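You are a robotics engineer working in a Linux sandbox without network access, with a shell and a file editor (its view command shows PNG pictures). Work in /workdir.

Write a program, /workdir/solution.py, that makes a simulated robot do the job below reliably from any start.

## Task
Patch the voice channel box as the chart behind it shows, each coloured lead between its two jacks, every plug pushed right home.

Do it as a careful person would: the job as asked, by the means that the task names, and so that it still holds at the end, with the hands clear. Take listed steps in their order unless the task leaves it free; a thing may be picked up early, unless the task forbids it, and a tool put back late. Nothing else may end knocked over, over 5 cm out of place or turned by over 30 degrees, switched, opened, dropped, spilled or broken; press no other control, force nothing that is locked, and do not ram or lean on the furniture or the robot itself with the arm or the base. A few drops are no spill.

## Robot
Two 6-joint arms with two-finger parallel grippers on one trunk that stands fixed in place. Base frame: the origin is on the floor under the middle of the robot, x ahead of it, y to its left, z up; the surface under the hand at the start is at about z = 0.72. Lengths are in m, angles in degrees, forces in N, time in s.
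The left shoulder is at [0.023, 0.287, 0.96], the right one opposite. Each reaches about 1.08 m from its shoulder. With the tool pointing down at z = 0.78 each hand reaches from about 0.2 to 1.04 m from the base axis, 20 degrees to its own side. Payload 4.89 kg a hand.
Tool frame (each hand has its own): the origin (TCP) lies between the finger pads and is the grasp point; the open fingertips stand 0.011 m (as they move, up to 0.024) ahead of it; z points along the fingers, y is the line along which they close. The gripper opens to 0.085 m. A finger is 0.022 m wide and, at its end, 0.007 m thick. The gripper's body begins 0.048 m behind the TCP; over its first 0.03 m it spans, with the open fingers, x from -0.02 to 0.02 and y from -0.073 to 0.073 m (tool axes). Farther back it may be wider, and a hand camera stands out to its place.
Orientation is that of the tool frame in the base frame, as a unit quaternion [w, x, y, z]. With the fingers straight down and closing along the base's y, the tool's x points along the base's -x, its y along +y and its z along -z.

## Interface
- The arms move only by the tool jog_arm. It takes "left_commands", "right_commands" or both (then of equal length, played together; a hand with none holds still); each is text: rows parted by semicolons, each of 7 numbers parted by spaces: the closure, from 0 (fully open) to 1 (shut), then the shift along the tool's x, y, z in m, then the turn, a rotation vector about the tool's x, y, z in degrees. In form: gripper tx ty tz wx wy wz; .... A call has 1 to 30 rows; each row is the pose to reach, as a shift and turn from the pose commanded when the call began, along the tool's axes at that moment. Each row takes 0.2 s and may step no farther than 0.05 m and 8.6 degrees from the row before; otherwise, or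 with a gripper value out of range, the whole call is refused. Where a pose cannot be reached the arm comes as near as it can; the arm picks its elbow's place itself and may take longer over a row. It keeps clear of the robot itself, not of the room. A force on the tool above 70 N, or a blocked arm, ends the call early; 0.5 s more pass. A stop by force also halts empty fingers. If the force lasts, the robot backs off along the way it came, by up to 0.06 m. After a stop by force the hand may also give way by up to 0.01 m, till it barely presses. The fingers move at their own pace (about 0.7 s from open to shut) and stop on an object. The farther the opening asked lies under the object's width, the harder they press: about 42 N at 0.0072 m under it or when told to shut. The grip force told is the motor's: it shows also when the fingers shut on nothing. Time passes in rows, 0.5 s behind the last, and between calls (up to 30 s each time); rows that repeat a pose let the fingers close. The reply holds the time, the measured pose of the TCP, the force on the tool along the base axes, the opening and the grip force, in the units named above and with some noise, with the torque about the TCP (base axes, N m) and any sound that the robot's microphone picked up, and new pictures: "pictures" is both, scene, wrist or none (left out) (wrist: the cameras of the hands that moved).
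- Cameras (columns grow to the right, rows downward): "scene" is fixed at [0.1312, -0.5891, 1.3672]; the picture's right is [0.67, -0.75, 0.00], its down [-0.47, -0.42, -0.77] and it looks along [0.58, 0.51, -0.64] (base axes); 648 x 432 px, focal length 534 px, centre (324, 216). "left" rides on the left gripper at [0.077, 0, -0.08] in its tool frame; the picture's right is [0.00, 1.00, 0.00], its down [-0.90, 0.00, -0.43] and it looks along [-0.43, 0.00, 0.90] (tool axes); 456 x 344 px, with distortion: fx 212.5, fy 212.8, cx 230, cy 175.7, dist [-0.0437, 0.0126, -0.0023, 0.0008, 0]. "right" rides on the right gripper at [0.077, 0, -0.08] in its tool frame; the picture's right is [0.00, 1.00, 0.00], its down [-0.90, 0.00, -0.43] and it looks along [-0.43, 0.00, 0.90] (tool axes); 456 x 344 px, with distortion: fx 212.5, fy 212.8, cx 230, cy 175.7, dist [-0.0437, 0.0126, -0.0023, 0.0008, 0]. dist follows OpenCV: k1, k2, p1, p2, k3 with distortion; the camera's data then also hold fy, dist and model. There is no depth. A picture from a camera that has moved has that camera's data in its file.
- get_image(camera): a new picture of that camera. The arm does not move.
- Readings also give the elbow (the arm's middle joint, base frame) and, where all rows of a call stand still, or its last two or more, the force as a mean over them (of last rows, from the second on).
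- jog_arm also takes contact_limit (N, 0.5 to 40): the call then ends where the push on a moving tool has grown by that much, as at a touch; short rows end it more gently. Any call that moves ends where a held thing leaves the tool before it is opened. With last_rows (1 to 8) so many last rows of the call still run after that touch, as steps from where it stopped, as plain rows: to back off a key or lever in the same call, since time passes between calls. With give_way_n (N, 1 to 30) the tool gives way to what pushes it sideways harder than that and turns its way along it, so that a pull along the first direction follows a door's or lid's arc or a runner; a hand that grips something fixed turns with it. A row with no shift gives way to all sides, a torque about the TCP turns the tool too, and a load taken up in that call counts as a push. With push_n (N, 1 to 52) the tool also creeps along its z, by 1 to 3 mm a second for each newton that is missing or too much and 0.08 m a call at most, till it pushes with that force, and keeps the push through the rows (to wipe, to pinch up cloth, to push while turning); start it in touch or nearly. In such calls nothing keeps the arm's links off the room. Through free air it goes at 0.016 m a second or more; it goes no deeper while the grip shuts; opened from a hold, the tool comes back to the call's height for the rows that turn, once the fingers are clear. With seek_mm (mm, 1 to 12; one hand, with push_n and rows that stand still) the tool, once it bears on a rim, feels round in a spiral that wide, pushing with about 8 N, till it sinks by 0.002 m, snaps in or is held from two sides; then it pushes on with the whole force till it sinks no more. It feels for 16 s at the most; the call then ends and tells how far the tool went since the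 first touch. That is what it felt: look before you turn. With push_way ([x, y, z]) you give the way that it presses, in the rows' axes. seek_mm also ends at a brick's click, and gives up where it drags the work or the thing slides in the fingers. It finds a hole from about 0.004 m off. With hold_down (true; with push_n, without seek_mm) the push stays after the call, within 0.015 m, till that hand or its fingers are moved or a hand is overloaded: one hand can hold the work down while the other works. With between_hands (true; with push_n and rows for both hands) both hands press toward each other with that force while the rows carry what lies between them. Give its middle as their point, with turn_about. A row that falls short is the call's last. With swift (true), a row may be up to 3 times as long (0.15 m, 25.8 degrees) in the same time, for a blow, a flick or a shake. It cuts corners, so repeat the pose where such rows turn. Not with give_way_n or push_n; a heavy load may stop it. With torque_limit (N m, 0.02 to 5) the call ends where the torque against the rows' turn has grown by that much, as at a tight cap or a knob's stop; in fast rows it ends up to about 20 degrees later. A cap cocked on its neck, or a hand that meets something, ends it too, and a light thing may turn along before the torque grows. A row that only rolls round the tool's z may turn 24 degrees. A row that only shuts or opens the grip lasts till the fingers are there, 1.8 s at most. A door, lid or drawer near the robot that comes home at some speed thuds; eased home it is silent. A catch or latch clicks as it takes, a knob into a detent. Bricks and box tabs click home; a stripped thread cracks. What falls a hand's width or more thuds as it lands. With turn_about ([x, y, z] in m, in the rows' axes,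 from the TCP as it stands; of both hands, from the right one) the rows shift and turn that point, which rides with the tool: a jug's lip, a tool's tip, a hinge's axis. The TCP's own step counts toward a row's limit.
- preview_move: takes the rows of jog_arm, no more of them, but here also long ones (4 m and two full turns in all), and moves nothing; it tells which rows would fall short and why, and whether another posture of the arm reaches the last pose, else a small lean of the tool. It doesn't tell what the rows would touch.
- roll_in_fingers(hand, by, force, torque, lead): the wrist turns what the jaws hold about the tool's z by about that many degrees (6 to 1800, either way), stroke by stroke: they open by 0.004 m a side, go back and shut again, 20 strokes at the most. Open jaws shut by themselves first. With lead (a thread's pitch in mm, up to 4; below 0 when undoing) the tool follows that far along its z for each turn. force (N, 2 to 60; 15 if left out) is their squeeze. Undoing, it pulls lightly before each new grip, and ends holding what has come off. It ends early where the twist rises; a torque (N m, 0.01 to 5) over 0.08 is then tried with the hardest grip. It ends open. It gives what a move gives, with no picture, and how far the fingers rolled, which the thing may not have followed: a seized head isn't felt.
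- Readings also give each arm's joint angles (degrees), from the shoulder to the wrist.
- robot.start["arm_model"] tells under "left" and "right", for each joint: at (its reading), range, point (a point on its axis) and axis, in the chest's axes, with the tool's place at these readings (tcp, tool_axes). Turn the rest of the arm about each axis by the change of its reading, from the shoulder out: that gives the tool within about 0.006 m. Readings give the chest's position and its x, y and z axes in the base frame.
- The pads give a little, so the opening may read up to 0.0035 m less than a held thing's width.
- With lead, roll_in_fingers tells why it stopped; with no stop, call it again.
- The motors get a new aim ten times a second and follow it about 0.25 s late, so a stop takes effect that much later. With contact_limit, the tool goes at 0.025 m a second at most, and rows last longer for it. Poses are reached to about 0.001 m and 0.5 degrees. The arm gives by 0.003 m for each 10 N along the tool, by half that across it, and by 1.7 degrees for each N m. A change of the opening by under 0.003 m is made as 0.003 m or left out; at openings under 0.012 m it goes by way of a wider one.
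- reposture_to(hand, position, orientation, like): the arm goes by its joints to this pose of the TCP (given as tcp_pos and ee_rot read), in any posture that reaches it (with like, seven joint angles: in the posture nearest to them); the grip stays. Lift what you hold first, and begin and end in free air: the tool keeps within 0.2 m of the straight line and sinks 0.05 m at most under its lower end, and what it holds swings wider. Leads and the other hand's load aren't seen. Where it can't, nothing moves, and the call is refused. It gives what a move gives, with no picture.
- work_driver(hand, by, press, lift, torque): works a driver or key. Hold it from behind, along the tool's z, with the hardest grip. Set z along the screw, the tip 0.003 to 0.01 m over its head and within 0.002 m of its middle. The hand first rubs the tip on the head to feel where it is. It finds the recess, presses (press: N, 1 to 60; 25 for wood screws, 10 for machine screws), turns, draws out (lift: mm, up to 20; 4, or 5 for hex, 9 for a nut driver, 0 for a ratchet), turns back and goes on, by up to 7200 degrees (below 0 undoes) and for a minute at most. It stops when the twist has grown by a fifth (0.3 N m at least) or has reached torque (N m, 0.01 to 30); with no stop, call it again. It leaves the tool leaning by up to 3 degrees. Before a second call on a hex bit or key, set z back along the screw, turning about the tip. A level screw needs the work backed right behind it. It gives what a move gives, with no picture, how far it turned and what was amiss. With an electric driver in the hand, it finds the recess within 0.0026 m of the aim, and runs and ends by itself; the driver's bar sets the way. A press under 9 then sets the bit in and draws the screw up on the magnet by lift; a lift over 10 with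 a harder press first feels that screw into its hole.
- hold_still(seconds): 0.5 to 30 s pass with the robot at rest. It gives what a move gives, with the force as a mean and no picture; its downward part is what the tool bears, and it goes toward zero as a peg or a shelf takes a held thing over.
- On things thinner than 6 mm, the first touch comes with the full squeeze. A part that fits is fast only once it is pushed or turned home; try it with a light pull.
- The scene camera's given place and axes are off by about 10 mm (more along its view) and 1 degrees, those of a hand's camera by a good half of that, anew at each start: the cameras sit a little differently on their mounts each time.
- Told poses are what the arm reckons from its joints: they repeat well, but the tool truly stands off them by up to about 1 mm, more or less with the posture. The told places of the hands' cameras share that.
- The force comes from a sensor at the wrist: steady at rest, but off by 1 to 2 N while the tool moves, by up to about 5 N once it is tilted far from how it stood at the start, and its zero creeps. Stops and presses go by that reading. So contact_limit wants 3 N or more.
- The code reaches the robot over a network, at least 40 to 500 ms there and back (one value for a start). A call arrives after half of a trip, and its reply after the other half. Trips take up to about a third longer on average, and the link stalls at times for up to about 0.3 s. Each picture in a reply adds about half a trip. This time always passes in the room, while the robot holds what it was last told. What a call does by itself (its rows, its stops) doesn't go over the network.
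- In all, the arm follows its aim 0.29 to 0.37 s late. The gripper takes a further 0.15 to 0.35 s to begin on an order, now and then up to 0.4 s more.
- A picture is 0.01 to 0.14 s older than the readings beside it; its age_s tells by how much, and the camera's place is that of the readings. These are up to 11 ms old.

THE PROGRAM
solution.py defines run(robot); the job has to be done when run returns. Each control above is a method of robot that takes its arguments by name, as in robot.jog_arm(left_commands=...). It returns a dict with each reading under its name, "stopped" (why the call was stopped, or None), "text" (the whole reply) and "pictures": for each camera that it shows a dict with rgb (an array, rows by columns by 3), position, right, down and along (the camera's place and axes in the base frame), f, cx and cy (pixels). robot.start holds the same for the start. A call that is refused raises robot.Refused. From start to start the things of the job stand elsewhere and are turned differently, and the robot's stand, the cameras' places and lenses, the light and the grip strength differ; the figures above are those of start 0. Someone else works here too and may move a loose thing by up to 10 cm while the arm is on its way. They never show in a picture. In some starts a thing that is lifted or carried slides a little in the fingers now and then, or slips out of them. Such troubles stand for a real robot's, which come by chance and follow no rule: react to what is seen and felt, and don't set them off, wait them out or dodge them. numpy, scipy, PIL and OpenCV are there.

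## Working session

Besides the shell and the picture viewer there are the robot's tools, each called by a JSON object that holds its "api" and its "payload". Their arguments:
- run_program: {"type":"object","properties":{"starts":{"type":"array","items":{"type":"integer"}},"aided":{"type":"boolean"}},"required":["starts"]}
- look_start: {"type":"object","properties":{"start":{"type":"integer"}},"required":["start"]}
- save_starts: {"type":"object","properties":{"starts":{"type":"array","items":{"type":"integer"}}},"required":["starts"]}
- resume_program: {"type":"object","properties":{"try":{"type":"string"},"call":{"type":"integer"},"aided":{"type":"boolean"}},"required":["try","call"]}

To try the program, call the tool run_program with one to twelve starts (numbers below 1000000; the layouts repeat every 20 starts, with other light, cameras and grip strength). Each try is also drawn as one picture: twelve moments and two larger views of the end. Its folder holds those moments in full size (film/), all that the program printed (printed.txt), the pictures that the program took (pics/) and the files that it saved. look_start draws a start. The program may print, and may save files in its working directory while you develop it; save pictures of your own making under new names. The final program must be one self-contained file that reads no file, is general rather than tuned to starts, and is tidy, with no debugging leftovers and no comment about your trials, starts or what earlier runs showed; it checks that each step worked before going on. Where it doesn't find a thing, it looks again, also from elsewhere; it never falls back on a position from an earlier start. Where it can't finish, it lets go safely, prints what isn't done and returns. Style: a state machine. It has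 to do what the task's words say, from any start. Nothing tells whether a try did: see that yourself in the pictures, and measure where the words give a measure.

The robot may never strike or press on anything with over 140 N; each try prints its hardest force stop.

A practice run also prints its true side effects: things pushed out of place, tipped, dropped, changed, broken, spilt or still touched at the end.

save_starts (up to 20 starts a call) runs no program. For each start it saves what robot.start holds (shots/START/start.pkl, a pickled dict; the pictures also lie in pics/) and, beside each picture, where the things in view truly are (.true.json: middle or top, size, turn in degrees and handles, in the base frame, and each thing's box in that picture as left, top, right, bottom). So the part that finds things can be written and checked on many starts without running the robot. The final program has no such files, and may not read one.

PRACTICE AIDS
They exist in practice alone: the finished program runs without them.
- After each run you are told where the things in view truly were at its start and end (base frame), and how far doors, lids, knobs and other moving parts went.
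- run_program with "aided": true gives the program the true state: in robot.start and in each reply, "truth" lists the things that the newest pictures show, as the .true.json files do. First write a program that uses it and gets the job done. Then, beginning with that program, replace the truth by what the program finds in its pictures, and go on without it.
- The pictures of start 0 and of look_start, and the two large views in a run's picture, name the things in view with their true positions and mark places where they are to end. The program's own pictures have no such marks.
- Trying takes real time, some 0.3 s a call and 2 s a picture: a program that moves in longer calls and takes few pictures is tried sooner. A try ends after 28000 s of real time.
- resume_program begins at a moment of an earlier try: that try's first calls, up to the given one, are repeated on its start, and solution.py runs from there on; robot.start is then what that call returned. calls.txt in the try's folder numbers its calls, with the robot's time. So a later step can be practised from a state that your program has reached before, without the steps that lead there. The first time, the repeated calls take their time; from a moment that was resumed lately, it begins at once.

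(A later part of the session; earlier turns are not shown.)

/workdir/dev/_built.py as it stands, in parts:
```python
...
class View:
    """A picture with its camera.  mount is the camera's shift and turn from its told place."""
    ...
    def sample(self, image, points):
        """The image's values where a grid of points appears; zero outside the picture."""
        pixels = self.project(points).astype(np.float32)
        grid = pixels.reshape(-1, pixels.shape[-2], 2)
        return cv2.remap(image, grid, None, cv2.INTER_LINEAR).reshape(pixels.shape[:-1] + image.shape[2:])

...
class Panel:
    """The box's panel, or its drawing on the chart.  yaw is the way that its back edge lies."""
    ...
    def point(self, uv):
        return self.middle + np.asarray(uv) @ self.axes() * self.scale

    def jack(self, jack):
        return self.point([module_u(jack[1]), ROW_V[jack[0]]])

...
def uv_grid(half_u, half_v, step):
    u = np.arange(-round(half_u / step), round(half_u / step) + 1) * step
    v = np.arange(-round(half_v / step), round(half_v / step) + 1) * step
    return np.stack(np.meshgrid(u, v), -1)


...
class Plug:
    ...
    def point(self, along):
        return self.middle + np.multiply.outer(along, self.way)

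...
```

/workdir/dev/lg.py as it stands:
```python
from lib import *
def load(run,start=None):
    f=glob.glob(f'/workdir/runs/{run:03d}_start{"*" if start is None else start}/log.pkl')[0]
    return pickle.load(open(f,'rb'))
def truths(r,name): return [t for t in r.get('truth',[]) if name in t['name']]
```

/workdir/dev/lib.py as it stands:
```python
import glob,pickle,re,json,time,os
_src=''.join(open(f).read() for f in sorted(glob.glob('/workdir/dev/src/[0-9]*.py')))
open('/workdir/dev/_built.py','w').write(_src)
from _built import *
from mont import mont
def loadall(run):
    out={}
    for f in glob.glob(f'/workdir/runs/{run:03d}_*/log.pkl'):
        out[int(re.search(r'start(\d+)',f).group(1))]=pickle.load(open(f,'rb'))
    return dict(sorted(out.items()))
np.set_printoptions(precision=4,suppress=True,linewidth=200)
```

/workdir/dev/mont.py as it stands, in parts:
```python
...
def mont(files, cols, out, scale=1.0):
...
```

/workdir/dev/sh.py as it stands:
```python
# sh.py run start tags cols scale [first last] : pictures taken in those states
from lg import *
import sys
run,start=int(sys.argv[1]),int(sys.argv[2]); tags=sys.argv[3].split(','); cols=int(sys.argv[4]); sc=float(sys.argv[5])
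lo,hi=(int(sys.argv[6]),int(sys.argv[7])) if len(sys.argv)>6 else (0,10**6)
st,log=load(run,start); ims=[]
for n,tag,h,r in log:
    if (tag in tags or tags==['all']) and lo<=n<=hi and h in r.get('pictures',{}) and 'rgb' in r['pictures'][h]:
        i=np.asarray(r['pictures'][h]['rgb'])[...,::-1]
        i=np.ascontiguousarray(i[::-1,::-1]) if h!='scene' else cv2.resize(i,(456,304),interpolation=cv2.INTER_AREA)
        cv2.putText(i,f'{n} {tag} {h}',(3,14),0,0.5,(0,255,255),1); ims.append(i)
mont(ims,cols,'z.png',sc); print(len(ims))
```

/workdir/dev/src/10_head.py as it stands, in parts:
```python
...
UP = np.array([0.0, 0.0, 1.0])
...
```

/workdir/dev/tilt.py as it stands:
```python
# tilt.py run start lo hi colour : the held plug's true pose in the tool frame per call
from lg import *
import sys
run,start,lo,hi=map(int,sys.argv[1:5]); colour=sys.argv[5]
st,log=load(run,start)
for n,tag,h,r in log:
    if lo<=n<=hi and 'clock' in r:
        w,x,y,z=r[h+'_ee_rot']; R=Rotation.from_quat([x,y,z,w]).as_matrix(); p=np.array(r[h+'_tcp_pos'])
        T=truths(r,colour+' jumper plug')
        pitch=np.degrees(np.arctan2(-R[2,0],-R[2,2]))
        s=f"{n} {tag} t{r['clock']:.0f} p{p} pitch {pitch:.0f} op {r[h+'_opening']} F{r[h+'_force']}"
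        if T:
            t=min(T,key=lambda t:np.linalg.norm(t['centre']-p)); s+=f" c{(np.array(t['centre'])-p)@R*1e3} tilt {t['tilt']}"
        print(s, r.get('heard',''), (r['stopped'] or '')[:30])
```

{"api": "run_program", "payload": {"starts": [0,1,2,3,4,5], "aided": true}}

```text
start 0: the program ran to its end; ended at 1141 s after 432 calls; force stops 0; side effects: none; picture: runs/015_start0/film.png
truly, at the start (base frame, m): red jumper lead middle [0.598, 0.035, 0.723]; red jumper plug middle [0.481, 0.042, 0.727], turned -120.0 degrees; red jumper plug middle [0.498, 0.073, 0.727], turned -120.0 degrees; yellow jumper lead middle [0.602, -0.305, 0.723]; yellow jumper plug middle [0.491, -0.329, 0.727], turned -62.0 degrees; yellow jumper plug middle [0.508, -0.36, 0.727], turned -62.0 degrees; white jumper lead middle [0.772, 0.152, 0.723]; white jumper plug middle [0.657, 0.134, 0.727], turned -90.0 degrees; white jumper plug middle [0.657, 0.17, 0.727], turned -90.0 degrees; blue jumper lead middle [0.717, -0.383, 0.723]; blue jumper plug middle [0.605, -0.35, 0.727], turned -98.0 degrees; blue jumper plug middle [0.6, -0.386, 0.727], turned -98.0 degrees; low diffuser block middle [0.585, 0.275, 0.747], turned -87.0 degrees; low diffuser block middle [0.66, 0.275, 0.747], turned -88.0 degrees; tall diffuser block middle [0.735, 0.275, 0.772], turned -94.0 degrees; medium diffuser block middle [0.66, 0.35, 0.76], turned -87.0 degrees
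truly, at the end (base frame, m): red jumper lead middle [0.632, -0.024, 0.801]; red jumper plug middle [0.676, -0.034, 0.772], turned -78.0 degrees; red jumper plug middle [0.616, -0.103, 0.772], turned -107.0 degrees; yellow jumper lead middle [0.652, -0.179, 0.85]; yellow jumper plug middle [0.597, -0.183, 0.772], turned 118.0 degrees; yellow jumper plug middle [0.657, -0.113, 0.772], turned -148.0 degrees; white jumper lead middle [0.602, -0.216, 0.822]; white jumper plug middle [0.638, -0.193, 0.772], turned -133.0 degrees; white jumper plug middle [0.607, -0.144, 0.772], turned 89.0 degrees; blue jumper lead middle [0.66, -0.227, 0.837]; blue jumper plug middle [0.588, -0.223, 0.772], turned 31.0 degrees; blue jumper plug middle [0.648, -0.153, 0.772], turned -143.0 degrees; short diffuser block middle [0.585, 0.35, 0.735], turned -94.0 degrees; hinge post middle [0.451, -0.627, 0.741], turned -90.0 degrees; low diffuser block middle [0.585, 0.275, 0.747], turned -87.0 degrees; medium diffuser block middle [0.66, 0.35, 0.76], turned -87.0 degrees
home 8 t 1141 locate 9 stage 1

start 1: the program ran to its end; ended at 1078 s after 421 calls; force stops 0; side effects: none; picture: runs/015_start1/film.png
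truly, at the start (base frame, m): red jumper lead middle [0.692, 0.177, 0.723]; red jumper plug middle [0.574, 0.188, 0.727], turned -115.0 degrees; red jumper plug middle [0.59, 0.221, 0.727], turned -115.0 degrees; yellow jumper lead middle [0.668, -0.225, 0.723]; yellow jumper plug middle [0.561, -0.178, 0.727], turned -105.0 degrees; yellow jumper plug middle [0.552, -0.213, 0.727], turned -105.0 degrees; white jumper lead middle [0.875, 0.243, 0.723]; white jumper plug middle [0.769, 0.29, 0.727], turned -123.0 degrees; white jumper plug middle [0.789, 0.32, 0.727], turned -123.0 degrees; blue jumper lead middle [0.633, -0.118, 0.723]; blue jumper plug middle [0.527, -0.074, 0.727], turned -80.0 degrees; blue jumper plug middle [0.533, -0.109, 0.727], turned -80.0 degrees; low diffuser block middle [0.635, 0.425, 0.747], turned -87.0 degrees; low diffuser block middle [0.71, 0.425, 0.747], turned -88.0 degrees; tall diffuser block middle [0.785, 0.425, 0.772], turned -94.0 degrees; medium diffuser block middle [0.71, 0.5, 0.76], turned -87.0 degrees
truly, at the end (base frame, m): red jumper lead middle [0.676, 0.124, 0.801]; red jumper plug middle [0.711, 0.117, 0.772], turned -78.0 degrees; red jumper plug middle [0.651, 0.047, 0.772], turned -145.0 degrees; yellow jumper lead middle [0.675, -0.034, 0.825]; yellow jumper plug middle [0.631, -0.033, 0.772], turned 34.0 degrees; yellow jumper plug middle [0.692, 0.037, 0.772], turned -147.0 degrees; white jumper lead middle [0.665, -0.05, 0.813]; white jumper plug middle [0.672, -0.043, 0.773], turned -129.0 degrees; white jumper plug middle [0.641, 0.007, 0.772], turned -146.0 degrees; blue jumper lead middle [0.635, -0.029, 0.808]; blue jumper plug middle [0.682, -0.003, 0.772], turned -64.0 degrees; blue jumper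 plug middle [0.622, -0.073, 0.772], turned 105.0 degrees; hinge post middle [0.501, -0.477, 0.741], turned -90.0 degrees; china door knob middle [0.42, -0.55, 0.733], turned -90.0 degrees; frame thumb nut middle [0.42, -0.615, 0.727], turned -90.0 degrees; low diffuser block middle [0.635, 0.425, 0.747], turned -87.0 degrees
home 8 t 1078 locate 9 stage 1 measure_box 1

start 2: the program ran to its end; ended at 2097 s after 796 calls; force stops 0; side effects: none; picture: runs/015_start2/film.png
truly, at the start (base frame, m): red jumper lead middle [0.769, 0.211, 0.723]; red jumper plug middle [0.661, 0.216, 0.727], turned -124.0 degrees; red jumper plug middle [0.681, 0.245, 0.727], turned -124.0 degrees; yellow jumper lead middle [0.806, -0.269, 0.723]; yellow jumper plug middle [0.693, -0.294, 0.727], turned -68.0 degrees; yellow jumper plug middle [0.706, -0.328, 0.727], turned -68.0 degrees; white jumper lead middle [0.721, 0.297, 0.723]; white jumper plug middle [0.604, 0.304, 0.727], turned -102.0 degrees; white jumper plug middle [0.612, 0.339, 0.727], turned -102.0 degrees; blue jumper lead middle [0.564, -0.143, 0.723]; blue jumper plug middle [0.486, -0.056, 0.727], turned -129.0 degrees; blue jumper plug middle [0.464, -0.084, 0.727], turned -129.0 degrees; tall diffuser block middle [0.735, 0.425, 0.772], turned -94.0 degrees; low diffuser block middle [0.66, 0.425, 0.747], turned -88.0 degrees; low diffuser block middle [0.585, 0.425, 0.747], turned -87.0 degrees; medium diffuser block middle [0.66, 0.5, 0.76], turned -87.0 degrees
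truly, at the end (base frame, m): red jumper lead middle [0.678, 0.109, 0.801]; red jumper plug middle [0.662, 0.051, 0.772], turned -64.0 degrees; red jumper plug middle [0.717, 0.125, 0.772], turned -71.0 degrees; yellow jumper lead middle [0.689, -0.007, 0.804]; yellow jumper plug middle [0.649, -0.03, 0.772], turned 81.0 degrees; yellow jumper plug middle [0.704, 0.044, 0.772], turned -143.0 degrees; white jumper lead middle [0.669, -0.028, 0.795]; white jumper plug middle [0.691, -0.037, 0.775], turned -96.0 degrees; white jumper plug middle [0.656, 0.01, 0.775], turned 126.0 degrees; blue jumper lead middle [0.681, -0.015, 0.791]; blue jumper plug middle [0.697, 0.004, 0.772], turned -60.0 degrees; blue jumper plug middle [0.643, -0.07, 0.772], turned 123.0 degrees; hinge post middle [0.451, -0.477, 0.741], turned -90.0 degrees; china door knob middle [0.37, -0.55, 0.733], turned -90.0 degrees; low diffuser block middle [0.585, 0.425, 0.747], turned -87.0 degrees; frame thumb nut middle [0.37, -0.615, 0.727], turned -90.0 degrees
home 6 t 2097 locate 10 regrip 24 reach_in 10 stage 2

start 3: the program ran to its end; ended at 2351 s after 895 calls; force stops 0; side effects: none; picture: runs/015_start3/film.png
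truly, at the start (base frame, m): red jumper lead middle [0.689, 0.175, 0.723]; red jumper plug middle [0.573, 0.16, 0.727], turned -91.0 degrees; red jumper plug middle [0.574, 0.196, 0.727], turned -91.0 degrees; yellow jumper lead middle [0.766, -0.402, 0.723]; yellow jumper plug middle [0.668, -0.339, 0.727], turned -113.0 degrees; yellow jumper plug middle [0.654, -0.372, 0.727], turned -113.0 degrees; white jumper lead middle [0.779, 0.306, 0.723]; white jumper plug middle [0.665, 0.281, 0.727], turned -87.0 degrees; white jumper plug middle [0.663, 0.317, 0.727], turned -87.0 degrees; blue jumper lead middle [0.633, -0.199, 0.723]; blue jumper plug middle [0.52, -0.206, 0.727], turned -50.0 degrees; blue jumper plug middle [0.543, -0.233, 0.727], turned -50.0 degrees; low diffuser block middle [0.585, 0.375, 0.747], turned -87.0 degrees; voice channel box middle [0.674, -0.048, 0.743], turned -85.0 degrees; low diffuser block middle [0.66, 0.375, 0.747], turned -88.0 degrees; tall diffuser block middle [0.735, 0.375, 0.772], turned -94.0 degrees
truly, at the end (base frame, m): red jumper lead middle [0.652, 0.02, 0.794]; red jumper plug middle [0.632, -0.032, 0.772], turned 9.0 degrees; red jumper plug middle [0.667, 0.054, 0.771], turned -80.0 degrees; yellow jumper lead middle [0.673, -0.085, 0.802]; yellow jumper plug middle [0.64, -0.113, 0.775], turned 95.0 degrees; yellow jumper plug middle [0.675, -0.028, 0.772], turned -129.0 degrees; white jumper lead middle [0.646, -0.123, 0.805]; white jumper plug middle [0.682, -0.109, 0.772], turned -99.0 degrees; white jumper plug middle [0.636, -0.073, 0.772], turned 145.0 degrees; blue jumper lead middle [0.662, -0.129, 0.8]; blue jumper plug middle [0.644, -0.154, 0.775], turned -86.0 degrees; blue jumper plug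 middle [0.678, -0.068, 0.772], turned -125.0 degrees; hinge post middle [0.451, -0.527, 0.741], turned -90.0 degrees; china door knob middle [0.37, -0.6, 0.733], turned -90.0 degrees; frame thumb nut middle [0.37, -0.665, 0.727], turned -90.0 degrees; bell dome middle [0.63, -0.535, 0.729], turned -90.0 degrees
home 7 t 2351 measure_box 18 locate 11 regrip 24 reach_in 11 stage 3

start 4: the program ran to its end; ended at 1574 s after 572 calls; force stops 0; side effects: none; picture: runs/015_start4/film.png
truly, at the start (base frame, m): red jumper lead middle [0.61, 0.143, 0.723]; red jumper plug middle [0.52, 0.071, 0.727], turned -59.0 degrees; red jumper plug middle [0.501, 0.1, 0.727], turned -63.0 degrees; yellow jumper lead middle [0.839, -0.29, 0.723]; yellow jumper plug middle [0.723, -0.283, 0.727], turned -85.0 degrees; yellow jumper plug middle [0.727, -0.318, 0.727], turned -85.0 degrees; white jumper lead middle [0.634, 0.233, 0.734]; white jumper plug middle [0.532, 0.183, 0.727], turned 139.0 degrees; white jumper plug middle [0.519, 0.217, 0.727], turned -73.0 degrees; blue jumper lead middle [0.596, -0.162, 0.723]; blue jumper plug middle [0.513, -0.082, 0.727], turned -102.0 degrees; blue jumper plug middle [0.506, -0.118, 0.727], turned -102.0 degrees; low diffuser block middle [0.585, 0.375, 0.747], turned -87.0 degrees; low diffuser block middle [0.66, 0.375, 0.747], turned -88.0 degrees; tall diffuser block middle [0.735, 0.375, 0.772], turned -94.0 degrees; bell dome middle [0.63, -0.535, 0.729], turned -90.0 degrees
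truly, at the end (base frame, m): red jumper lead middle [0.659, 0.002, 0.852]; red jumper plug middle [0.612, 0.0, 0.772], turned -83.0 degrees; red jumper plug middle [0.668, 0.073, 0.772], turned 166.0 degrees; yellow jumper lead middle [0.643, -0.062, 0.804]; yellow jumper plug middle [0.597, -0.08, 0.772], turned 75.0 degrees; yellow jumper plug middle [0.653, -0.007, 0.772], turned -144.0 degrees; white jumper lead middle [0.611, -0.11, 0.805]; white jumper plug middle [0.639, -0.088, 0.772], turned 154.0 degrees; white jumper plug middle [0.605, -0.04, 0.772], turned 123.0 degrees; blue jumper lead middle [0.653, -0.126, 0.803]; blue jumper plug middle [0.646, -0.048, 0.772], turned -140.0 degrees; blue jumper plug middle [0.59, -0.121, 0.772], turned -115.0 degrees; hinge post middle [0.451, -0.527, 0.741], turned -90.0 degrees; low diffuser block middle [0.585, 0.375, 0.747], turned -87.0 degrees; china door knob middle [0.37, -0.6, 0.733], turned -90.0 degrees; short diffuser block middle [0.585, 0.45, 0.735], turned -94.0 degrees
home 8 t 1574 locate 12 put_down 2 measure_box 2 stage 2 back_out 1

start 5: the program ran to its end; ended at 1617 s after 549 calls; force stops 0; side effects: none; picture: runs/015_start5/film.png
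truly, at the start (base frame, m): red jumper lead middle [0.661, 0.218, 0.723]; red jumper plug middle [0.572, 0.155, 0.727], turned -51.0 degrees; red jumper plug middle [0.549, 0.183, 0.727], turned -51.0 degrees; yellow jumper lead middle [0.814, -0.395, 0.723]; yellow jumper plug middle [0.702, -0.365, 0.727], turned -96.0 degrees; yellow jumper plug middle [0.698, -0.401, 0.727], turned -96.0 degrees; white jumper lead middle [0.812, 0.297, 0.723]; white jumper plug middle [0.704, 0.256, 0.727], turned -78.0 degrees; white jumper plug middle [0.696, 0.291, 0.727], turned -78.0 degrees; blue jumper lead middle [0.624, -0.158, 0.724]; blue jumper plug middle [0.537, -0.101, 0.727], turned -75.0 degrees; blue jumper plug middle [0.546, -0.135, 0.727], turned -75.0 degrees; tall diffuser block middle [0.785, 0.375, 0.772], turned -94.0 degrees; low diffuser block middle [0.71, 0.375, 0.747], turned -88.0 degrees; low diffuser block middle [0.635, 0.375, 0.747], turned -87.0 degrees; medium diffuser block middle [0.71, 0.45, 0.76], turned -87.0 degrees
truly, at the end (base frame, m): red jumper lead middle [0.708, 0.042, 0.794]; red jumper plug middle [0.683, -0.011, 0.772], turned 38.0 degrees; red jumper plug middle [0.736, 0.064, 0.772], turned -95.0 degrees; yellow jumper lead middle [0.716, -0.072, 0.824]; yellow jumper plug middle [0.672, -0.092, 0.772], turned 67.0 degrees; yellow jumper plug middle [0.725, -0.017, 0.772], turned -142.0 degrees; white jumper lead middle [0.692, -0.093, 0.795]; white jumper plug middle [0.713, -0.098, 0.772], turned -111.0 degrees; white jumper plug middle [0.678, -0.052, 0.772], turned 138.0 degrees; blue jumper lead middle [0.708, -0.144, 0.793]; blue jumper plug middle [0.719, -0.058, 0.772], turned -137.0 degrees; blue jumper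 plug middle [0.666, -0.133, 0.772], turned -128.0 degrees; hinge post middle [0.501, -0.527, 0.741], turned -90.0 degrees; china door knob middle [0.42, -0.6, 0.733], turned -90.0 degrees; low diffuser block middle [0.635, 0.375, 0.747], turned -87.0 degrees; short diffuser block middle [0.635, 0.45, 0.735], turned -94.0 degrees
home 8 t 1617 measure_box 6 locate 11 stage 3 regrip 1
```

```bash
cd /workdir && grep -v -e find_plugs -e best_grasp runs/015_start3/notes.txt | cut -c1-170 | head -90
```

```text
[0 0s] find_box None None 
[3 6s] calibrate None None 
[20 48s] read_chart None None 
[22 53s] survey None None 
[33 82s] measure_box blue ('OUT', 3) 
[38 95s] locate blue ('OUT', 3) 
[54 127s]     measure_plug 3 (0.555,-0.223,0.726 b-141 e0 s0.95) err along 1.8 side 0.2 up 0.5 rise 0
[60 144s] carry blue ('OUT', 3) 
[60 144s]     seat_and_rest turn -40 rest (0.489,-0.200,0.726 b-145 e0 s0.00) rel 70
[72 196s] enter blue ('OUT', 3) true 0.4 -1.1 41.1 tilt 0 pitch 55
[74 202s] push blue ('OUT', 3) true -0.2 -0.3 25.1 tilt 1 pitch 56
[75 206s]   ! push right [0.6607, -0.0559, 0.7952] F [1.3, -5.6, 21.2] open 0.0133 lim 27 snap 
[75 206s] release blue ('OUT', 3) true -0.8 0.5 6.1 tilt 1 pitch 57
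[81 224s] measure_box blue ('IN', 5) 
[86 237s] locate blue ('IN', 5) 
[102 269s]     measure_plug 3 (0.510,-0.198,0.728 b-70 e2 s0.96) err along 2.0 side -0.6 up -1.5 rise -2
[108 287s] carry blue ('IN', 5) 
[116 323s] enter blue ('IN', 5) true 1.0 -0.7 42.2 tilt 3 pitch 45
[118 328s]     missed [ 0.5  0.  -0.1] true 1.1 0.3 34.2 tilt 3 pitch 46
[121 334s]     missed [ 4.5  0.  -0.8] true 2.1 0.2 35.2 tilt 8 pitch 51
[124 342s] push blue ('IN', 5) true 1.1 0.3 25.2 tilt 0 pitch 42
[126 346s] regrip blue ('IN', 5) true 1.1 0.3 8.2 tilt 1 pitch 44
[128 350s]   ! regrip right [0.6236, -0.1558, 0.795] F [-1.0, -3.2, 2.4] open 0.0212 lim 8  stopped in row 3 (right hand): contact
[129 350s] grip_standing blue ('IN', 5) true 1.1 0.3 9.2 tilt 1 pitch 44
[130 353s] push blue ('IN', 5) true 1.1 0.3 9.2 tilt 1 pitch 44
[132 355s] regrip blue ('IN', 5) true 1.1 0.3 9.2 tilt 1 pitch 45
[135 359s] grip_standing blue ('IN', 5) true 1.1 0.3 9.2 tilt 1 pitch 45
[136 362s] push blue ('IN', 5) true 1.1 0.3 9.2 tilt 1 pitch 45
[137 365s] release blue ('IN', 5) true 1.1 0.3 8.2 tilt 1 pitch 46
[143 382s] measure_box blue ('IN', 5) 
[148 395s] reach_in blue ('IN', 5) 
[154 412s] grip_standing blue ('IN', 5) true 0.8 0.1 9.4 tilt 1 pitch 45
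[155 414s] push blue ('IN', 5) true 0.8 0.1 9.4 tilt 1 pitch 45
[157 417s] regrip blue ('IN', 5) true 0.8 0.1 8.4 tilt 1 pitch 46
[160 422s] grip_standing blue ('IN', 5) true 0.8 0.1 10.4 tilt 1 pitch 44
[161 424s] push blue ('IN', 5) true 0.8 0.1 10.4 tilt 1 pitch 44
[163 426s] regrip blue ('IN', 5) true 0.8 0.1 9.4 tilt 1 pitch 45
[166 431s] grip_standing blue ('IN', 5) true 0.8 0.1 9.4 tilt 1 pitch 45
[167 433s] push blue ('IN', 5) true 0.8 0.1 9.4 tilt 1 pitch 45
[168 436s] release blue ('IN', 5) true 0.8 0.1 9.4 tilt 1 pitch 46
[175 458s] measure_box blue ('IN', 5) 
[180 472s] reach_in blue ('IN', 5) 
[186 489s] grip_standing blue ('IN', 5) true 0.7 0.1 9.4 tilt 1 pitch 45
[187 492s] push blue ('IN', 5) true 0.7 0.1 9.4 tilt 1 pitch 45
[189 494s] regrip blue ('IN', 5) true 0.7 0.1 7.4 tilt 1 pitch 46
[192 499s] grip_standing blue ('IN', 5) true 0.7 0.2 9.4 tilt 1 pitch 44
[193 501s] push blue ('IN', 5) true 0.7 0.2 9.4 tilt 1 pitch 44
[195 503s] regrip blue ('IN', 5) true 0.7 0.1 9.4 tilt 1 pitch 45
[198 508s] grip_standing blue ('IN', 5) true 0.7 0.1 9.4 tilt 1 pitch 45
[199 510s] push blue ('IN', 5) true 0.7 0.1 9.4 tilt 1 pitch 45
[200 512s] release blue ('IN', 5) true 0.7 0.1 9.4 tilt 1 pitch 46
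[207 536s] measure_box blue ('IN', 5) 
[212 549s] reach_in blue ('IN', 5) 
[218 566s] grip_standing blue ('IN', 5) true 0.7 0.0 9.2 tilt 1 pitch 45
[219 568s] push blue ('IN', 5) true 0.7 0.0 9.2 tilt 1 pitch 45
[221 571s] regrip blue ('IN', 5) true 0.7 0.0 7.2 tilt 1 pitch 46
[223 576s]   ! regrip left [0.6239, -0.1556, 0.7943] F [-1.7, 0.8, 3.7] open 0.0212 lim 8  stopped in row 3 (left hand): contact
[224 576s] grip_standing blue ('IN', 5) true 0.7 0.0 9.2 tilt 1 pitch 44
[225 578s] push blue ('IN', 5) true 0.7 0.0 9.2 tilt 1 pitch 44
[227 580s] regrip blue ('IN', 5) true 0.7 0.0 9.2 tilt 1 pitch 45
[230 584s] grip_standing blue ('IN', 5) true 0.7 0.0 9.2 tilt 1 pitch 45
[231 587s] push blue ('IN', 5) true 0.7 0.0 9.2 tilt 1 pitch 45
[232 590s] release blue ('IN', 5) true 0.7 0.0 8.2 tilt 1 pitch 46
[239 613s] measure_box blue ('IN', 5) 
[244 626s] reach_in blue ('IN', 5) 
[250 643s] grip_standing blue ('IN', 5) true 0.9 -0.0 9.3 tilt 1 pitch 45
[251 646s] push blue ('IN', 5) true 0.9 -0.0 9.3 tilt 1 pitch 45
[253 649s] regrip blue ('IN', 5) true 0.9 -0.0 8.3 tilt 1 pitch 46
[255 653s]   ! regrip left [0.624, -0.1559, 0.7943] F [-1.3, 0.9, 4.6] open 0.0212 lim 8  stopped in row 3 (left hand): contact
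[256 653s] grip_standing blue ('IN', 5) true 0.9 -0.0 9.3 tilt 1 pitch 45
[257 655s] push blue ('IN', 5) true 0.9 -0.0 9.3 tilt 1 pitch 45
[259 657s] regrip blue ('IN', 5) true 0.9 -0.0 9.3 tilt 1 pitch 45
[262 662s] grip_standing blue ('IN', 5) true 0.9 -0.0 9.3 tilt 1 pitch 45
[263 664s] push blue ('IN', 5) true 0.9 -0.0 9.3 tilt 1 pitch 45
[264 667s] release blue ('IN', 5) true 0.9 -0.0 8.3 tilt 1 pitch 46
[271 690s] measure_box blue ('IN', 5) 
[276 704s] reach_in blue ('IN', 5) 
[282 721s] grip_standing blue ('IN', 5) true 1.1 0.3 10.4 tilt 1 pitch 45
[283 723s] push blue ('IN', 5) true 1.1 0.3 10.4 tilt 1 pitch 45
[285 726s] regrip blue ('IN', 5) true 1.1 0.3 8.4 tilt 1 pitch 46
[287 731s]   ! regrip left [0.6237, -0.156, 0.7942] F [-0.8, 0.2, 4.3] open 0.0212 lim 8  stopped in row 3 (left hand): contact
[288 731s] grip_standing blue ('IN', 5) true 1.1 0.3 10.4 tilt 1 pitch 44
[289 733s] push blue ('IN', 5) true 1.1 0.3 10.4 tilt 1 pitch 44
[291 735s] regrip blue ('IN', 5) true 1.1 0.3 10.4 tilt 0 pitch 45
[294 740s] grip_standing blue ('IN', 5) true 1.1 0.3 10.4 tilt 0 pitch 45
[295 742s] push blue ('IN', 5) true 1.1 0.3 10.4 tilt 1 pitch 45
[296 745s] release blue ('IN', 5) true 1.1 0.3 8.4 tilt 1 pitch 46
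[303 768s] measure_box blue ('IN', 5) 
[308 782s] reach_in blue ('IN', 5) 
[314 799s] grip_standing blue ('IN', 5) true 0.8 0.1 9.3 tilt 1 pitch 45
```

```bash
cd /workdir && grep -h measure_plug runs/015_*/notes.txt | sed 's/.*measure_plug//' | cut -c1-100 | awk '{print $1,$2,$4,$5,$8,$10,$12,$14}' | column -c 200
```

```text
bash: column: command not found
```

```bash
cd /workdir/dev && python3 tilt.py 15 3 123 137 blue | cut -c1-200; python3 sh.py 15 3 enter,regrip,grip_standing,check_box,measure_box 3 1.0 108 156
```

```text
123 enter t337 p[ 0.6243 -0.1563  0.8319] pitch 42 op 0.0133 F[-0.9, -3.0, 0.2] c[ 3.4715 -0.3932 33.1841] tilt 1  
124 enter t342 p[ 0.6244 -0.156   0.8182] pitch 42 op 0.0133 F[-1.1, -2.6, 3.4] c[ 3.7676  0.3146 33.3722] tilt 0  
125 push t346 p[ 0.6238 -0.156   0.8006] pitch 44 op 0.0133 F[-4.0, -4.4, 27.6] c[ 3.8764  0.2493 33.2342] tilt 1  
127 regrip t349 p[ 0.6235 -0.1561  0.8021] pitch 44 op 0.0212 F[-1.0, -3.0, 0.3] c[ 4.003   0.3227 33.8074] tilt 1  
128 regrip t350 p[ 0.6236 -0.1558  0.795 ] pitch 44 op 0.0212 F[-1.0, -3.2, 2.4] c[-0.9189  0.0641 28.6103] tilt 1  stopped in row 3 (right hand):
130 grip_standing t353 p[ 0.6233 -0.1556  0.7947] pitch 44 op 0.0133 F[-1.4, -2.5, 3.1] c[-1.2766 -0.1344 28.5918] tilt 1  
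131 push t355 p[ 0.623  -0.1558  0.7936] pitch 45 op 0.0133 F[-3.9, -2.7, 13.4] c[-1.5937  0.0851 28.0652] tilt 1  
133 regrip t358 p[ 0.6229 -0.1559  0.7937] pitch 45 op 0.0212 F[-1.4, -3.0, 0.5] c[-1.5999  0.152  28.2122] tilt 1  
134 regrip t359 p[ 0.6241 -0.1561  0.8009] pitch 45 op 0.0212 F[-1.1, -2.9, 0.1] c[ 3.9385  0.4612 32.4885] tilt 1  
136 grip_standing t362 p[ 0.6241 -0.1562  0.8008] pitch 45 op 0.0133 F[-1.0, -3.1, 0.1] c[ 3.8611  0.6409 32.4218] tilt 1  
137 push t365 p[ 0.6237 -0.156   0.7991] pitch 46 op 0.0133 F[-2.6, -4.9, 23.8] c[ 4.0585  0.3328 32.0861] tilt 1  
9
```

View /workdir/dev/z.png

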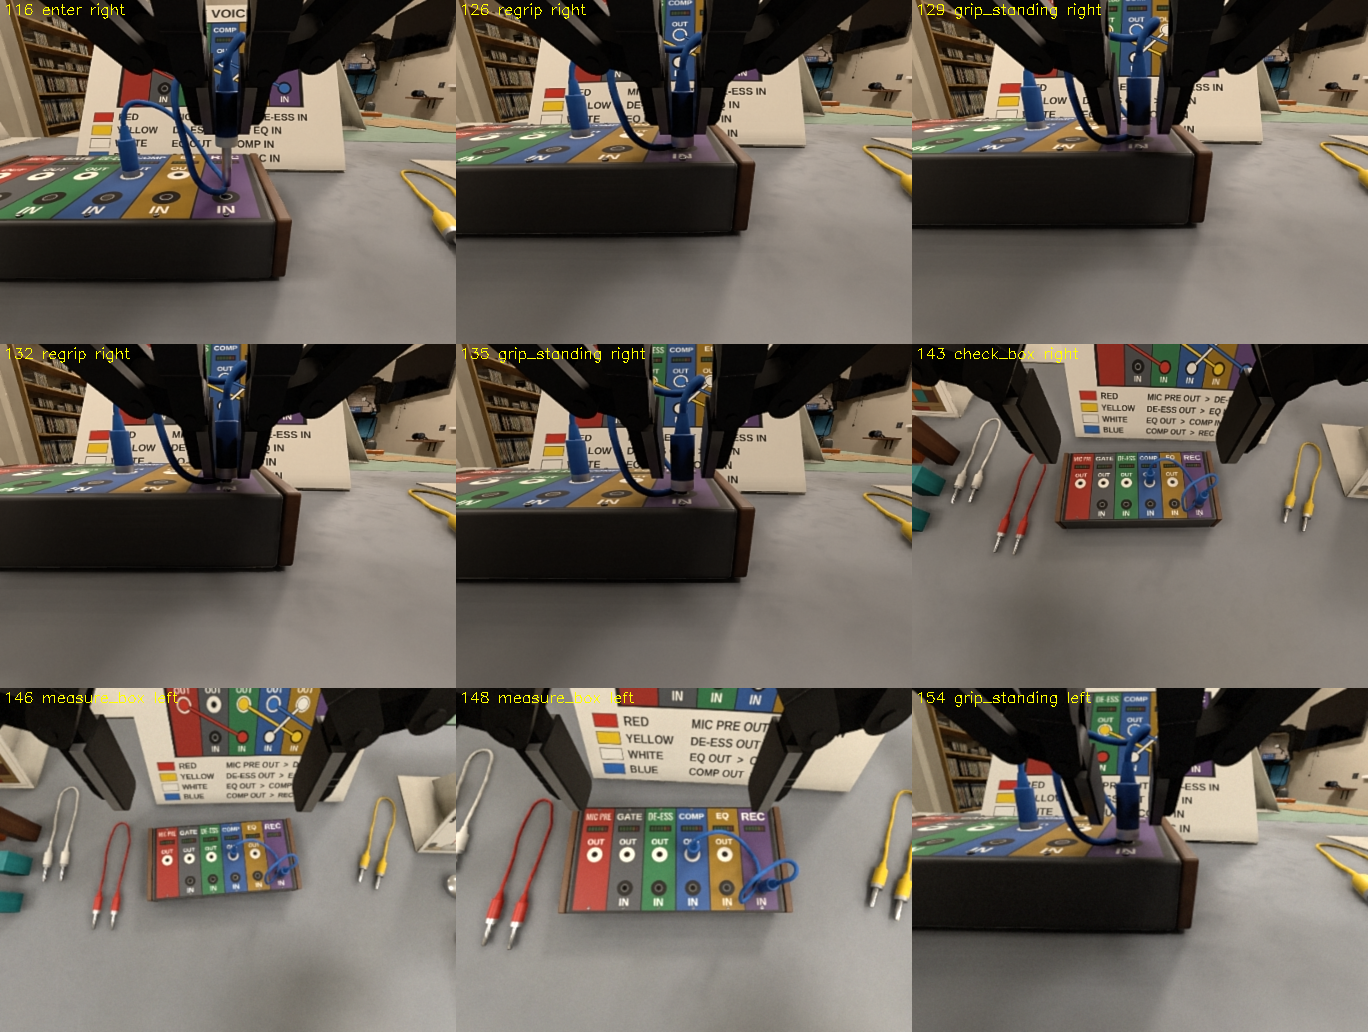

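```bash
cd /workdir/dev && for s in 0 1 2 3 4 5; do echo "== $s"; grep -E "enter|seat_and_rest|snap|put_down|back_out" ../runs/015_start$s/notes.txt | cut -c1-110 | sed 's/true //; s/stopped.*//; s/open.*snap/SNAP/; s/\[0\.[0-9]*, .*\] F/F/' | awk '{printf "%s | ", $0} /SNAP/{print ""}' | sed 's/  */ /g' | cut -c1-330; echo; done; python3 sh.py 15 2 enter,regrip 4 0.8 0 330; cp z.png z1.png
```

```text
== 0
[89 214s] seat_and_rest turn -40 rest (0.427,-0.219,0.726 b-163 e0 s0.00) rel 70 | [101 263s] enter blue ('OUT', 3) -1.5 -0.6 43.5 tilt 6 pitch 45 | [107 279s] ! push right F [-3.2, -3.4, 22.5] SNAP | 
[144 370s] enter blue ('IN', 5) 1.2 0.3 43.5 tilt 2 pitch 45 | [153 392s] ! push right F [-1.1, -2.6, 18.6] SNAP | 
[181 454s] seat_and_rest turn -30 rest (0.437,-0.304,0.726 b-151 e0 s0.00) rel 72 | [194 511s] enter white ('OUT', 4) 3.0 -0.3 43.5 tilt 0 pitch 55 | [203 533s] ! push left F [-3.6, -4.0, 13.6] SNAP | 
[239 625s] enter white ('IN', 3) 2.6 -0.2 43.5 tilt 0 pitch 50 | [248 647s] ! push right F [-4.6, -2.9, 13.6] SNAP | 
[281 712s] seat_and_rest turn -45 rest (0.428,-0.132,0.726 b-175 e0 s0.00) rel 63 | [293 764s] enter yellow ('OUT', 2) 0.2 0.1 43.5 tilt 0 pitch 45 | [296 774s] ! push right F [-2.8, -4.9, 19.9] SNAP | 
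[331 862s] enter yellow ('IN', 4) -1.2 -0.1 43.5 tilt 0 pitch 55 | [334 872s] ! push right F [1.9, -4.3, 20.0] SNAP | 
[363 937s] seat_and_rest turn 25 rest (0.565,0.168,0.726 b119 e0 s0.00) rel -73 | [375 987s] enter red ('OUT', 0) -0.4 0.1 43.5 tilt 4 pitch 45 | [381 1002s] ! push right F [-1.5, -3.4, 15.4] SNAP | 
[424 1115s] enter red ('IN', 2) -0.9 0.1 44.5 tilt 1 pitch 45 | [427 1125s] ! push right F [-0.3, -4.4, 14.2] SNAP | 

== 1
[54 114s] seat_and_rest turn 40 rest (0.516,0.077,0.726 b158 e0 s0.00) rel -70 | [66 163s] enter blue ('OUT', 3) -0.9 0.4 43.4 tilt 1 pitch 45 | [69 172s] ! push right F [-2.4, -0.4, 16.3] SNAP | 
[112 282s] enter blue ('IN', 5) -0.8 -0.2 44.4 tilt 1 pitch 45 | [115 291s] ! push right F [-4.7, 0.1, 11.7] SNAP | 
[180 451s] seat_and_rest turn -25 rest (0.528,-0.150,0.726 b-154 e0 s0.00) rel 43 | [191 496s] enter white ('OUT', 4) 2.8 -1.0 42.4 tilt 2 pitch 45 | [194 506s] ! push right F [-6.4, 0.8, 11.8] SNAP | 
[231 592s] enter white ('IN', 3) -0.2 0.5 42.4 tilt 4 pitch 45 | [234 601s] ! push right F [-4.7, -0.7, 15.2] SNAP | 
[265 661s] seat_and_rest turn -45 rest (0.516,-0.069,0.726 b-154 e0 s0.00) rel 63 | [277 710s] enter yellow ('OUT', 2) -0.1 -0.1 43.4 tilt 0 pitch 45 | [280 720s] ! push right F [-3.6, -2.0, 14.4] SNAP | 
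[316 811s] enter yellow ('IN', 4) 1.0 -0.1 43.4 tilt 4 pitch 45 | [328 839s] ! push left F [-4.1, 4.8, 19.1] SNAP | 
[359 895s] seat_and_rest turn 25 rest (0.601,0.319,0.726 b119 e0 s0.00) rel -73 | [371 944s] enter red ('OUT', 0) 0.6 0.0 43.6 tilt 0 pitch 55 | [374 954s] ! push left F [-3.4, 4.1, 21.1] SNAP | 
[413 1051s] enter red ('IN', 2) 0.8 -0.8 43.6 tilt 0 pitch 45 | [416 1061s] ! push left F [-4.8, 3.0, 17.6] SNAP | 

== 2
[54 125s] seat_and_rest turn 40 rest (0.519,0.148,0.726 b141 e0 s0.00) rel -70 | [66 177s] enter blue ('OUT', 3) -0.4 -0.2 43.2 tilt 0 pitch 46 | [69 187s] ! push right F [0.5, -1.0, 19.5] SNAP | 
[106 288s] enter blue ('IN', 5) 2.3 -0.7 43.2 tilt 4 pitch 45 | [118 317s] ! push right F [-2.7, -0.9, 20.9] SNAP | 
[146 382s] seat_and_rest turn -15 rest (0.565,-0.230,0.726 b-123 e0 s0.00) rel 81 | [160 442s] enter white ('OUT', 4) 1.5 -0.3 44.2 tilt 1 pitch 45 | [222 592s] enter white ('IN', 3) 2.2 0.4 42.2 tilt 5 pitch 50 | [586 1521s] seat_and_rest turn -45 rest (0.476,0.008,0.726 b-171 e0 s0.00) rel 63 | [598 1571s] enter yellow ('OUT',
[647 1693s] enter yellow ('IN', 4) 2.7 -0.1 43.2 tilt 3 pitch 45 | [662 1729s] ! push left F [-4.1, 1.8, 18.1] SNAP | 
[728 1889s] seat_and_rest turn 25 rest (0.592,0.318,0.726 b123 e0 s0.00) rel -73 | [740 1940s] enter red ('OUT', 0) 0.4 0.1 43.2 tilt 4 pitch 45 | [752 1970s] ! push left F [0.9, 1.4, 19.4] SNAP | 
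[788 2069s] enter red ('IN', 2) -0.1 -0.5 43.2 tilt 1 pitch 45 | [791 2080s] ! push left F [3.6, 3.5, 18.8] SNAP | 

== 3
[60 144s] seat_and_rest turn -40 rest (0.489,-0.200,0.726 b-145 e0 s0.00) rel 70 | [72 196s] enter blue ('OUT', 3) 0.4 -1.1 41.1 tilt 0 pitch 55 | [75 206s] ! push right F [1.3, -5.6, 21.2] SNAP | 
[116 323s] enter blue ('IN', 5) 1.0 -0.7 42.2 tilt 3 pitch 45 | [528 1321s] seat_and_rest turn -15 rest (0.606,-0.327,0.726 b-109 e0 s0.00) rel 81 | [540 1374s] enter white ('OUT', 4) 1.7 -0.9 41.4 tilt 0 pitch 45 | [543 1384s] ! push right F [-2.8, -4.6, 23.2] SNAP | 
[590 1512s] enter white ('IN', 3) 1.1 0.3 43.5 tilt 3 pitch 50 | [593 1522s] ! push right F [-2.5, -4.5, 21.3] SNAP | 
[669 1721s] seat_and_rest turn -45 rest (0.462,-0.117,0.726 b-157 e0 s0.00) rel 63 | [681 1772s] enter yellow ('OUT', 2) 0.3 -1.0 42.7 tilt 1 pitch 45 | [684 1783s] ! push right F [-1.3, -4.3, 22.0] SNAP | 
[727 1898s] enter yellow ('IN', 4) -1.5 0.4 42.5 tilt 0 pitch 45 | [761 1979s] ! push left F [-2.5, 1.9, 24.5] SNAP | 
[825 2139s] seat_and_rest turn 5 rest (0.557,0.255,0.726 b119 e0 s0.00) rel -71 | [837 2191s] enter red ('OUT', 0) 0.3 0.5 42.7 tilt 3 pitch 45 | [849 2221s] ! push left F [-3.4, 3.8, 22.5] SNAP | 
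[887 2323s] enter red ('IN', 2) 0.2 -0.3 43.7 tilt 1 pitch 50 | [890 2333s] ! push left F [-1.3, 1.8, 22.5] SNAP | 

== 4
[54 128s] seat_and_rest turn 40 rest (0.480,0.026,0.726 b156 e0 s0.00) rel -70 | [57 136s] put_down blue ('OUT', 3) | [88 211s] seat_and_rest turn -40 rest (0.429,-0.120,0.726 b-161 e0 s0.00) rel 70 | [100 262s] enter blue ('OUT', 3) 0.0 0.9 44.1 tilt 0 pitch 50 | [103 273s] ! push right F [-4.9, -3.6, 17.9] SNAP | 
[140 370s] enter blue ('IN', 5) -0.9 -0.5 42.1 tilt 1 pitch 45 | [143 381s] ! push right F [-2.4, -0.5, 20.3] SNAP | 
[171 445s] seat_and_rest turn -15 rest (0.487,-0.259,0.726 b-131 e0 s0.00) rel 75 | [184 503s] enter white ('OUT', 4) 3.0 0.1 43.1 tilt 0 pitch 45 | [193 527s] ! push left F [-1.0, 2.2, 10.2] SNAP | 
[232 632s] enter white ('IN', 3) 2.0 -0.3 43.1 tilt 2 pitch 55 | [235 643s] ! push right F [-6.6, 1.1, 15.4] SNAP | 
[304 824s] seat_and_rest turn -45 rest (0.427,-0.033,0.726 b-173 e0 s0.00) rel 63 | [316 874s] enter yellow ('OUT', 2) 0.4 -0.7 43.1 tilt 1 pitch 44 | [319 885s] ! push right F [-4.3, -4.0, 19.6] SNAP | 
[357 987s] enter yellow ('IN', 4) 0.1 -0.5 43.1 tilt 1 pitch 45 | [360 997s] ! push left F [0.3, 3.1, 17.8] SNAP | 
[387 1056s] seat_and_rest turn 25 rest (0.554,0.272,0.726 b121 e0 s0.00) rel -73 | [391 1069s] put_down red ('OUT', 0) | [416 1123s] seat_and_rest turn 25 rest (0.554,0.272,0.726 b121 e0 s0.00) rel -73 | [427 1174s] enter red ('OUT', 0) -2.7 -0.4 42.1 tilt 17 pitch 45 | [452 1230s] back_out red ('OUT', 0) -5.8 -0.7 41.1 tilt 33 
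[552 1518s] enter red ('IN', 2) 1.8 -0.2 43.3 tilt 5 pitch 45 | [567 1555s] ! push right F [-5.4, -0.4, 15.7] SNAP | 

== 5
[60 158s] seat_and_rest turn -40 rest (0.505,-0.144,0.726 b-158 e0 s0.00) rel 70 | [72 210s] enter blue ('OUT', 3) -0.4 -0.2 42.2 tilt 1 pitch 50 | [75 222s] ! push right F [-1.1, -6.5, 23.8] SNAP | 
[118 345s] enter blue ('IN', 5) 1.3 -0.1 43.2 tilt 2 pitch 45 | [130 376s] ! push right F [-1.8, -3.1, 23.4] SNAP | 
[204 586s] seat_and_rest turn -15 rest (0.591,-0.293,0.726 b-122 e0 s0.00) rel 81 | [216 640s] enter white ('OUT', 4) 2.8 1.1 42.1 tilt 2 pitch 45 | [228 671s] ! push right F [-7.4, -1.6, 27.7] SNAP | 
[274 802s] enter white ('IN', 3) 0.8 0.6 44.1 tilt 3 pitch 51 | [277 813s] ! push right F [-4.6, -3.4, 20.4] SNAP | 
[350 1019s] seat_and_rest turn -45 rest (0.498,-0.057,0.726 b-170 e0 s0.00) rel 63 | [362 1074s] enter yellow ('OUT', 2) -1.3 0.7 43.3 tilt 1 pitch 45 | [371 1094s] ! push right F [-2.5, -4.4, 19.7] SNAP | 
[413 1220s] enter yellow ('IN', 4) -0.4 0.1 44.4 tilt 1 pitch 45 | [416 1231s] ! push left F [-3.0, 0.0, 14.1] SNAP | 
[478 1394s] seat_and_rest turn 15 rest (0.627,0.267,0.726 b118 e0 s0.00) rel -69 | [490 1447s] enter red ('OUT', 0) 1.4 -0.7 43.4 tilt 3 pitch 45 | [502 1478s] ! push left F [-2.9, -1.0, 13.8] SNAP | 
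[541 1587s] enter red ('IN', 2) 0.4 -0.0 43.4 tilt 1 pitch 55 | [544 1598s] ! push left F [-1.9, -2.0, 14.0] SNAP | 

14
```

View /workdir/dev/z1.png

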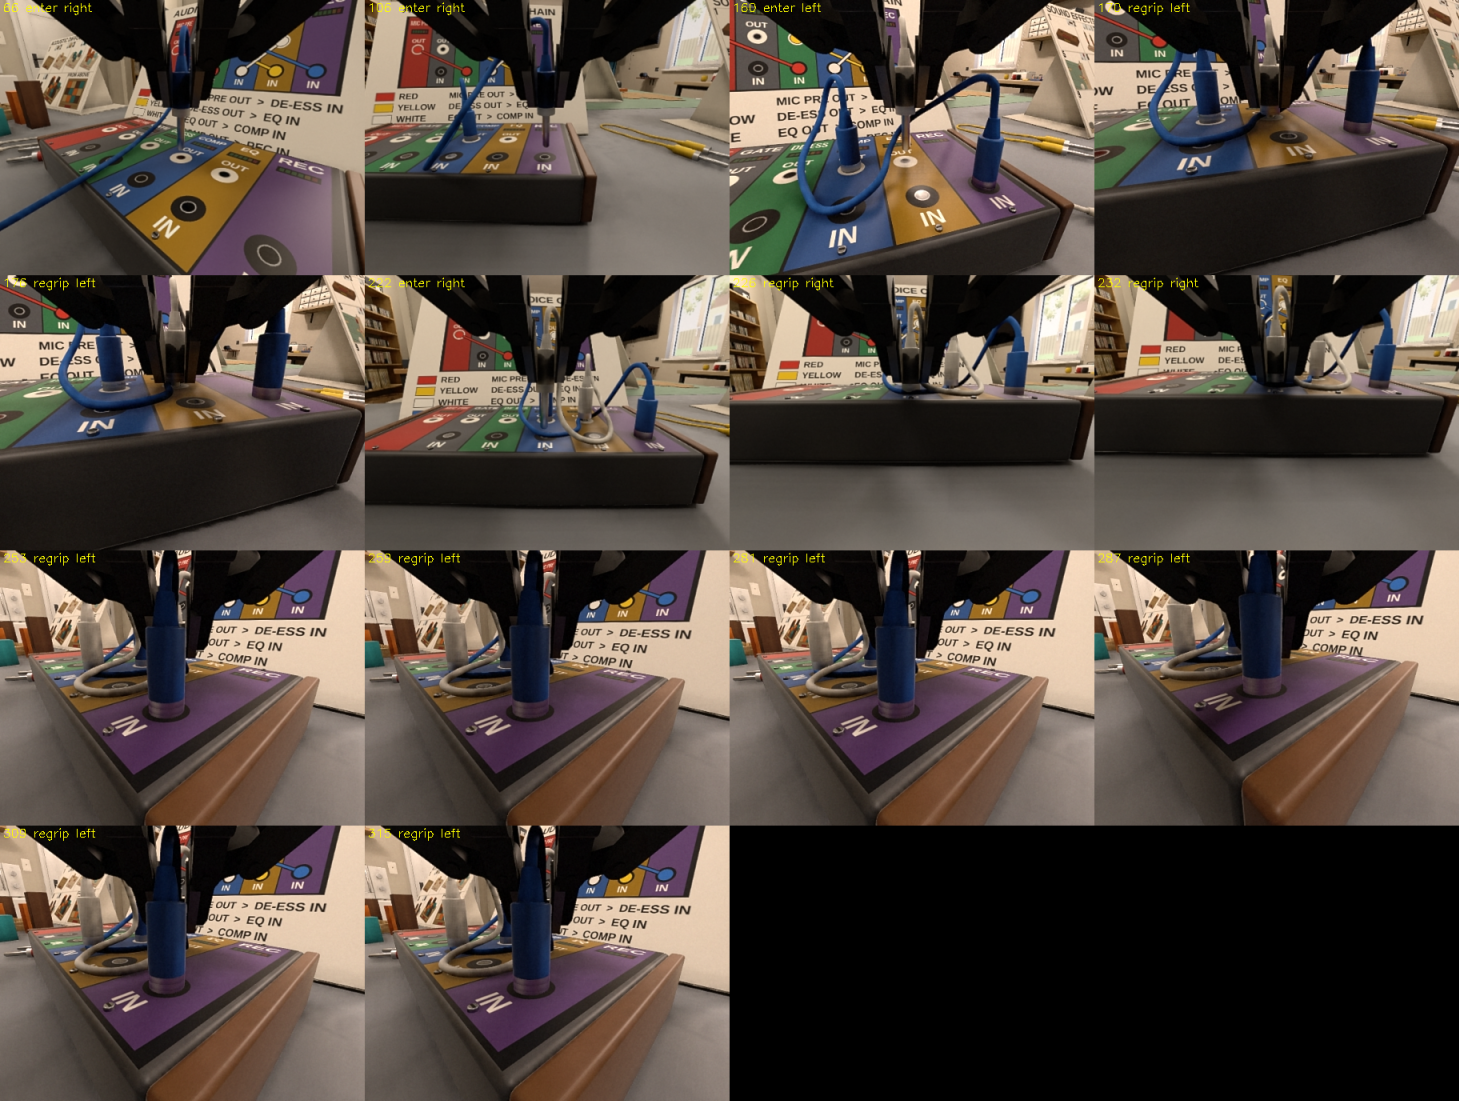

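```bash
cd /workdir/dev && cat > tops.py <<'EOF'
# tops.py run(s) counts : rectified check_box views with that many seated plugs
from lg import *
import sys
ims=[]; counts=[int(c) for c in sys.argv[2].split(',')]
for run in sys.argv[1].split(','):
  for s,(st,log) in loadall(int(run)).items():
    for k in counts:
        im=np.zeros((200,250,3),np.uint8)
        for n,tag,h,r in log:
            if tag in('check_box','inspect') and 'ctx' in r and len(r['ctx']['seated'])==k:
                c=r['ctx']; v=View(r['pictures'][h],c['arms'][h][3]); box=Panel(*c['box'])
                g=uv_grid(0.175,0.14,0.0014)[:200,:250]+[0.02,0.01]
                im=np.clip(v.sample(v.rgb,box.point(g)+UP*0.01),0,255).astype(np.uint8)[...,::-1].copy(); break
        cv2.putText(im,f's{s} n{k}',(3,14),0,0.5,(0,255,255),1); ims.append(im)
mont(ims,int(sys.argv[3]),'z.png',1.0)
EOF
python3 tops.py 15 1,2,3,4,5,6 6; python3 - <<'EOF'
import sys; sys.path.insert(0,'/workdir/dev')
from lg import *
for s in (0,1,2):
    st,log=load(15,s); out=[]
    box=None
    for n,tag,h,r in log:
        if 'ctx' in r and r['ctx']['box']: box=Panel(*r['ctx']['box'])
        for t in truths(r,'blue jumper plug'):
            if box is not None and np.linalg.norm(t['centre']-box.jack(('OUT',3)))<0.009:
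                if not out or abs(out[-1][1]-t['yaw'])>3: out.append((n,t['yaw']))
    print(s,out)
EOF
sed -n '/^\[727 /,/^\[77[0-9] /p' ../runs/015_start3/notes.txt | cut -c1-120; python3 -c "import mujoco" 2>&1 | tail -1
```

```text
0 [(107, -143.0)]
1 [(69, -42.0), (340, -64.0)]
2 [(69, -59.0)]
[727 1898s] enter yellow ('IN', 4) true -1.5 0.4 42.5 tilt 0 pitch 45
[729 1905s] push yellow ('IN', 4) true -0.5 0.3 26.5 tilt 2 pitch 46
[731 1909s] regrip yellow ('IN', 4) true 0.5 0.2 9.5 tilt 1 pitch 47
[734 1914s] grip_standing yellow ('IN', 4) true 0.5 0.2 9.5 tilt 0 pitch 43
[735 1916s] push yellow ('IN', 4) true 0.5 -0.8 9.5 tilt 1 pitch 43
[737 1918s] regrip yellow ('IN', 4) true 0.5 0.2 9.5 tilt 1 pitch 45
[740 1923s] grip_standing yellow ('IN', 4) true 0.5 0.2 9.5 tilt 1 pitch 45
[741 1925s] push yellow ('IN', 4) true 0.5 0.2 9.5 tilt 1 pitch 44
[742 1928s] release yellow ('IN', 4) true 0.5 0.2 9.5 tilt 1 pitch 46
[748 1944s] measure_box yellow ('IN', 4) 
[753 1957s] reach_in yellow ('IN', 4) 
[759 1974s] grip_standing yellow ('IN', 4) true 0.4 -0.6 9.7 tilt 1 pitch 45
[760 1977s] push yellow ('IN', 4) true 0.5 0.4 9.7 tilt 0 pitch 45
[761 1979s]   ! push left [0.6202, -0.1157, 0.7995] F [-2.5, 1.9, 24.5] open 0.0133 lim 27 snap 
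[761 1979s] release yellow ('IN', 4) true 1.5 0.3 8.7 tilt 1 pitch 46
[767 1997s] locate red ('OUT', 0) 
[771 2003s]     find_plugs red (0.589,0.195,0.726 b178 e0 s0.92) (0.588,0.159,0.726 b178 e0 s0.92)
```

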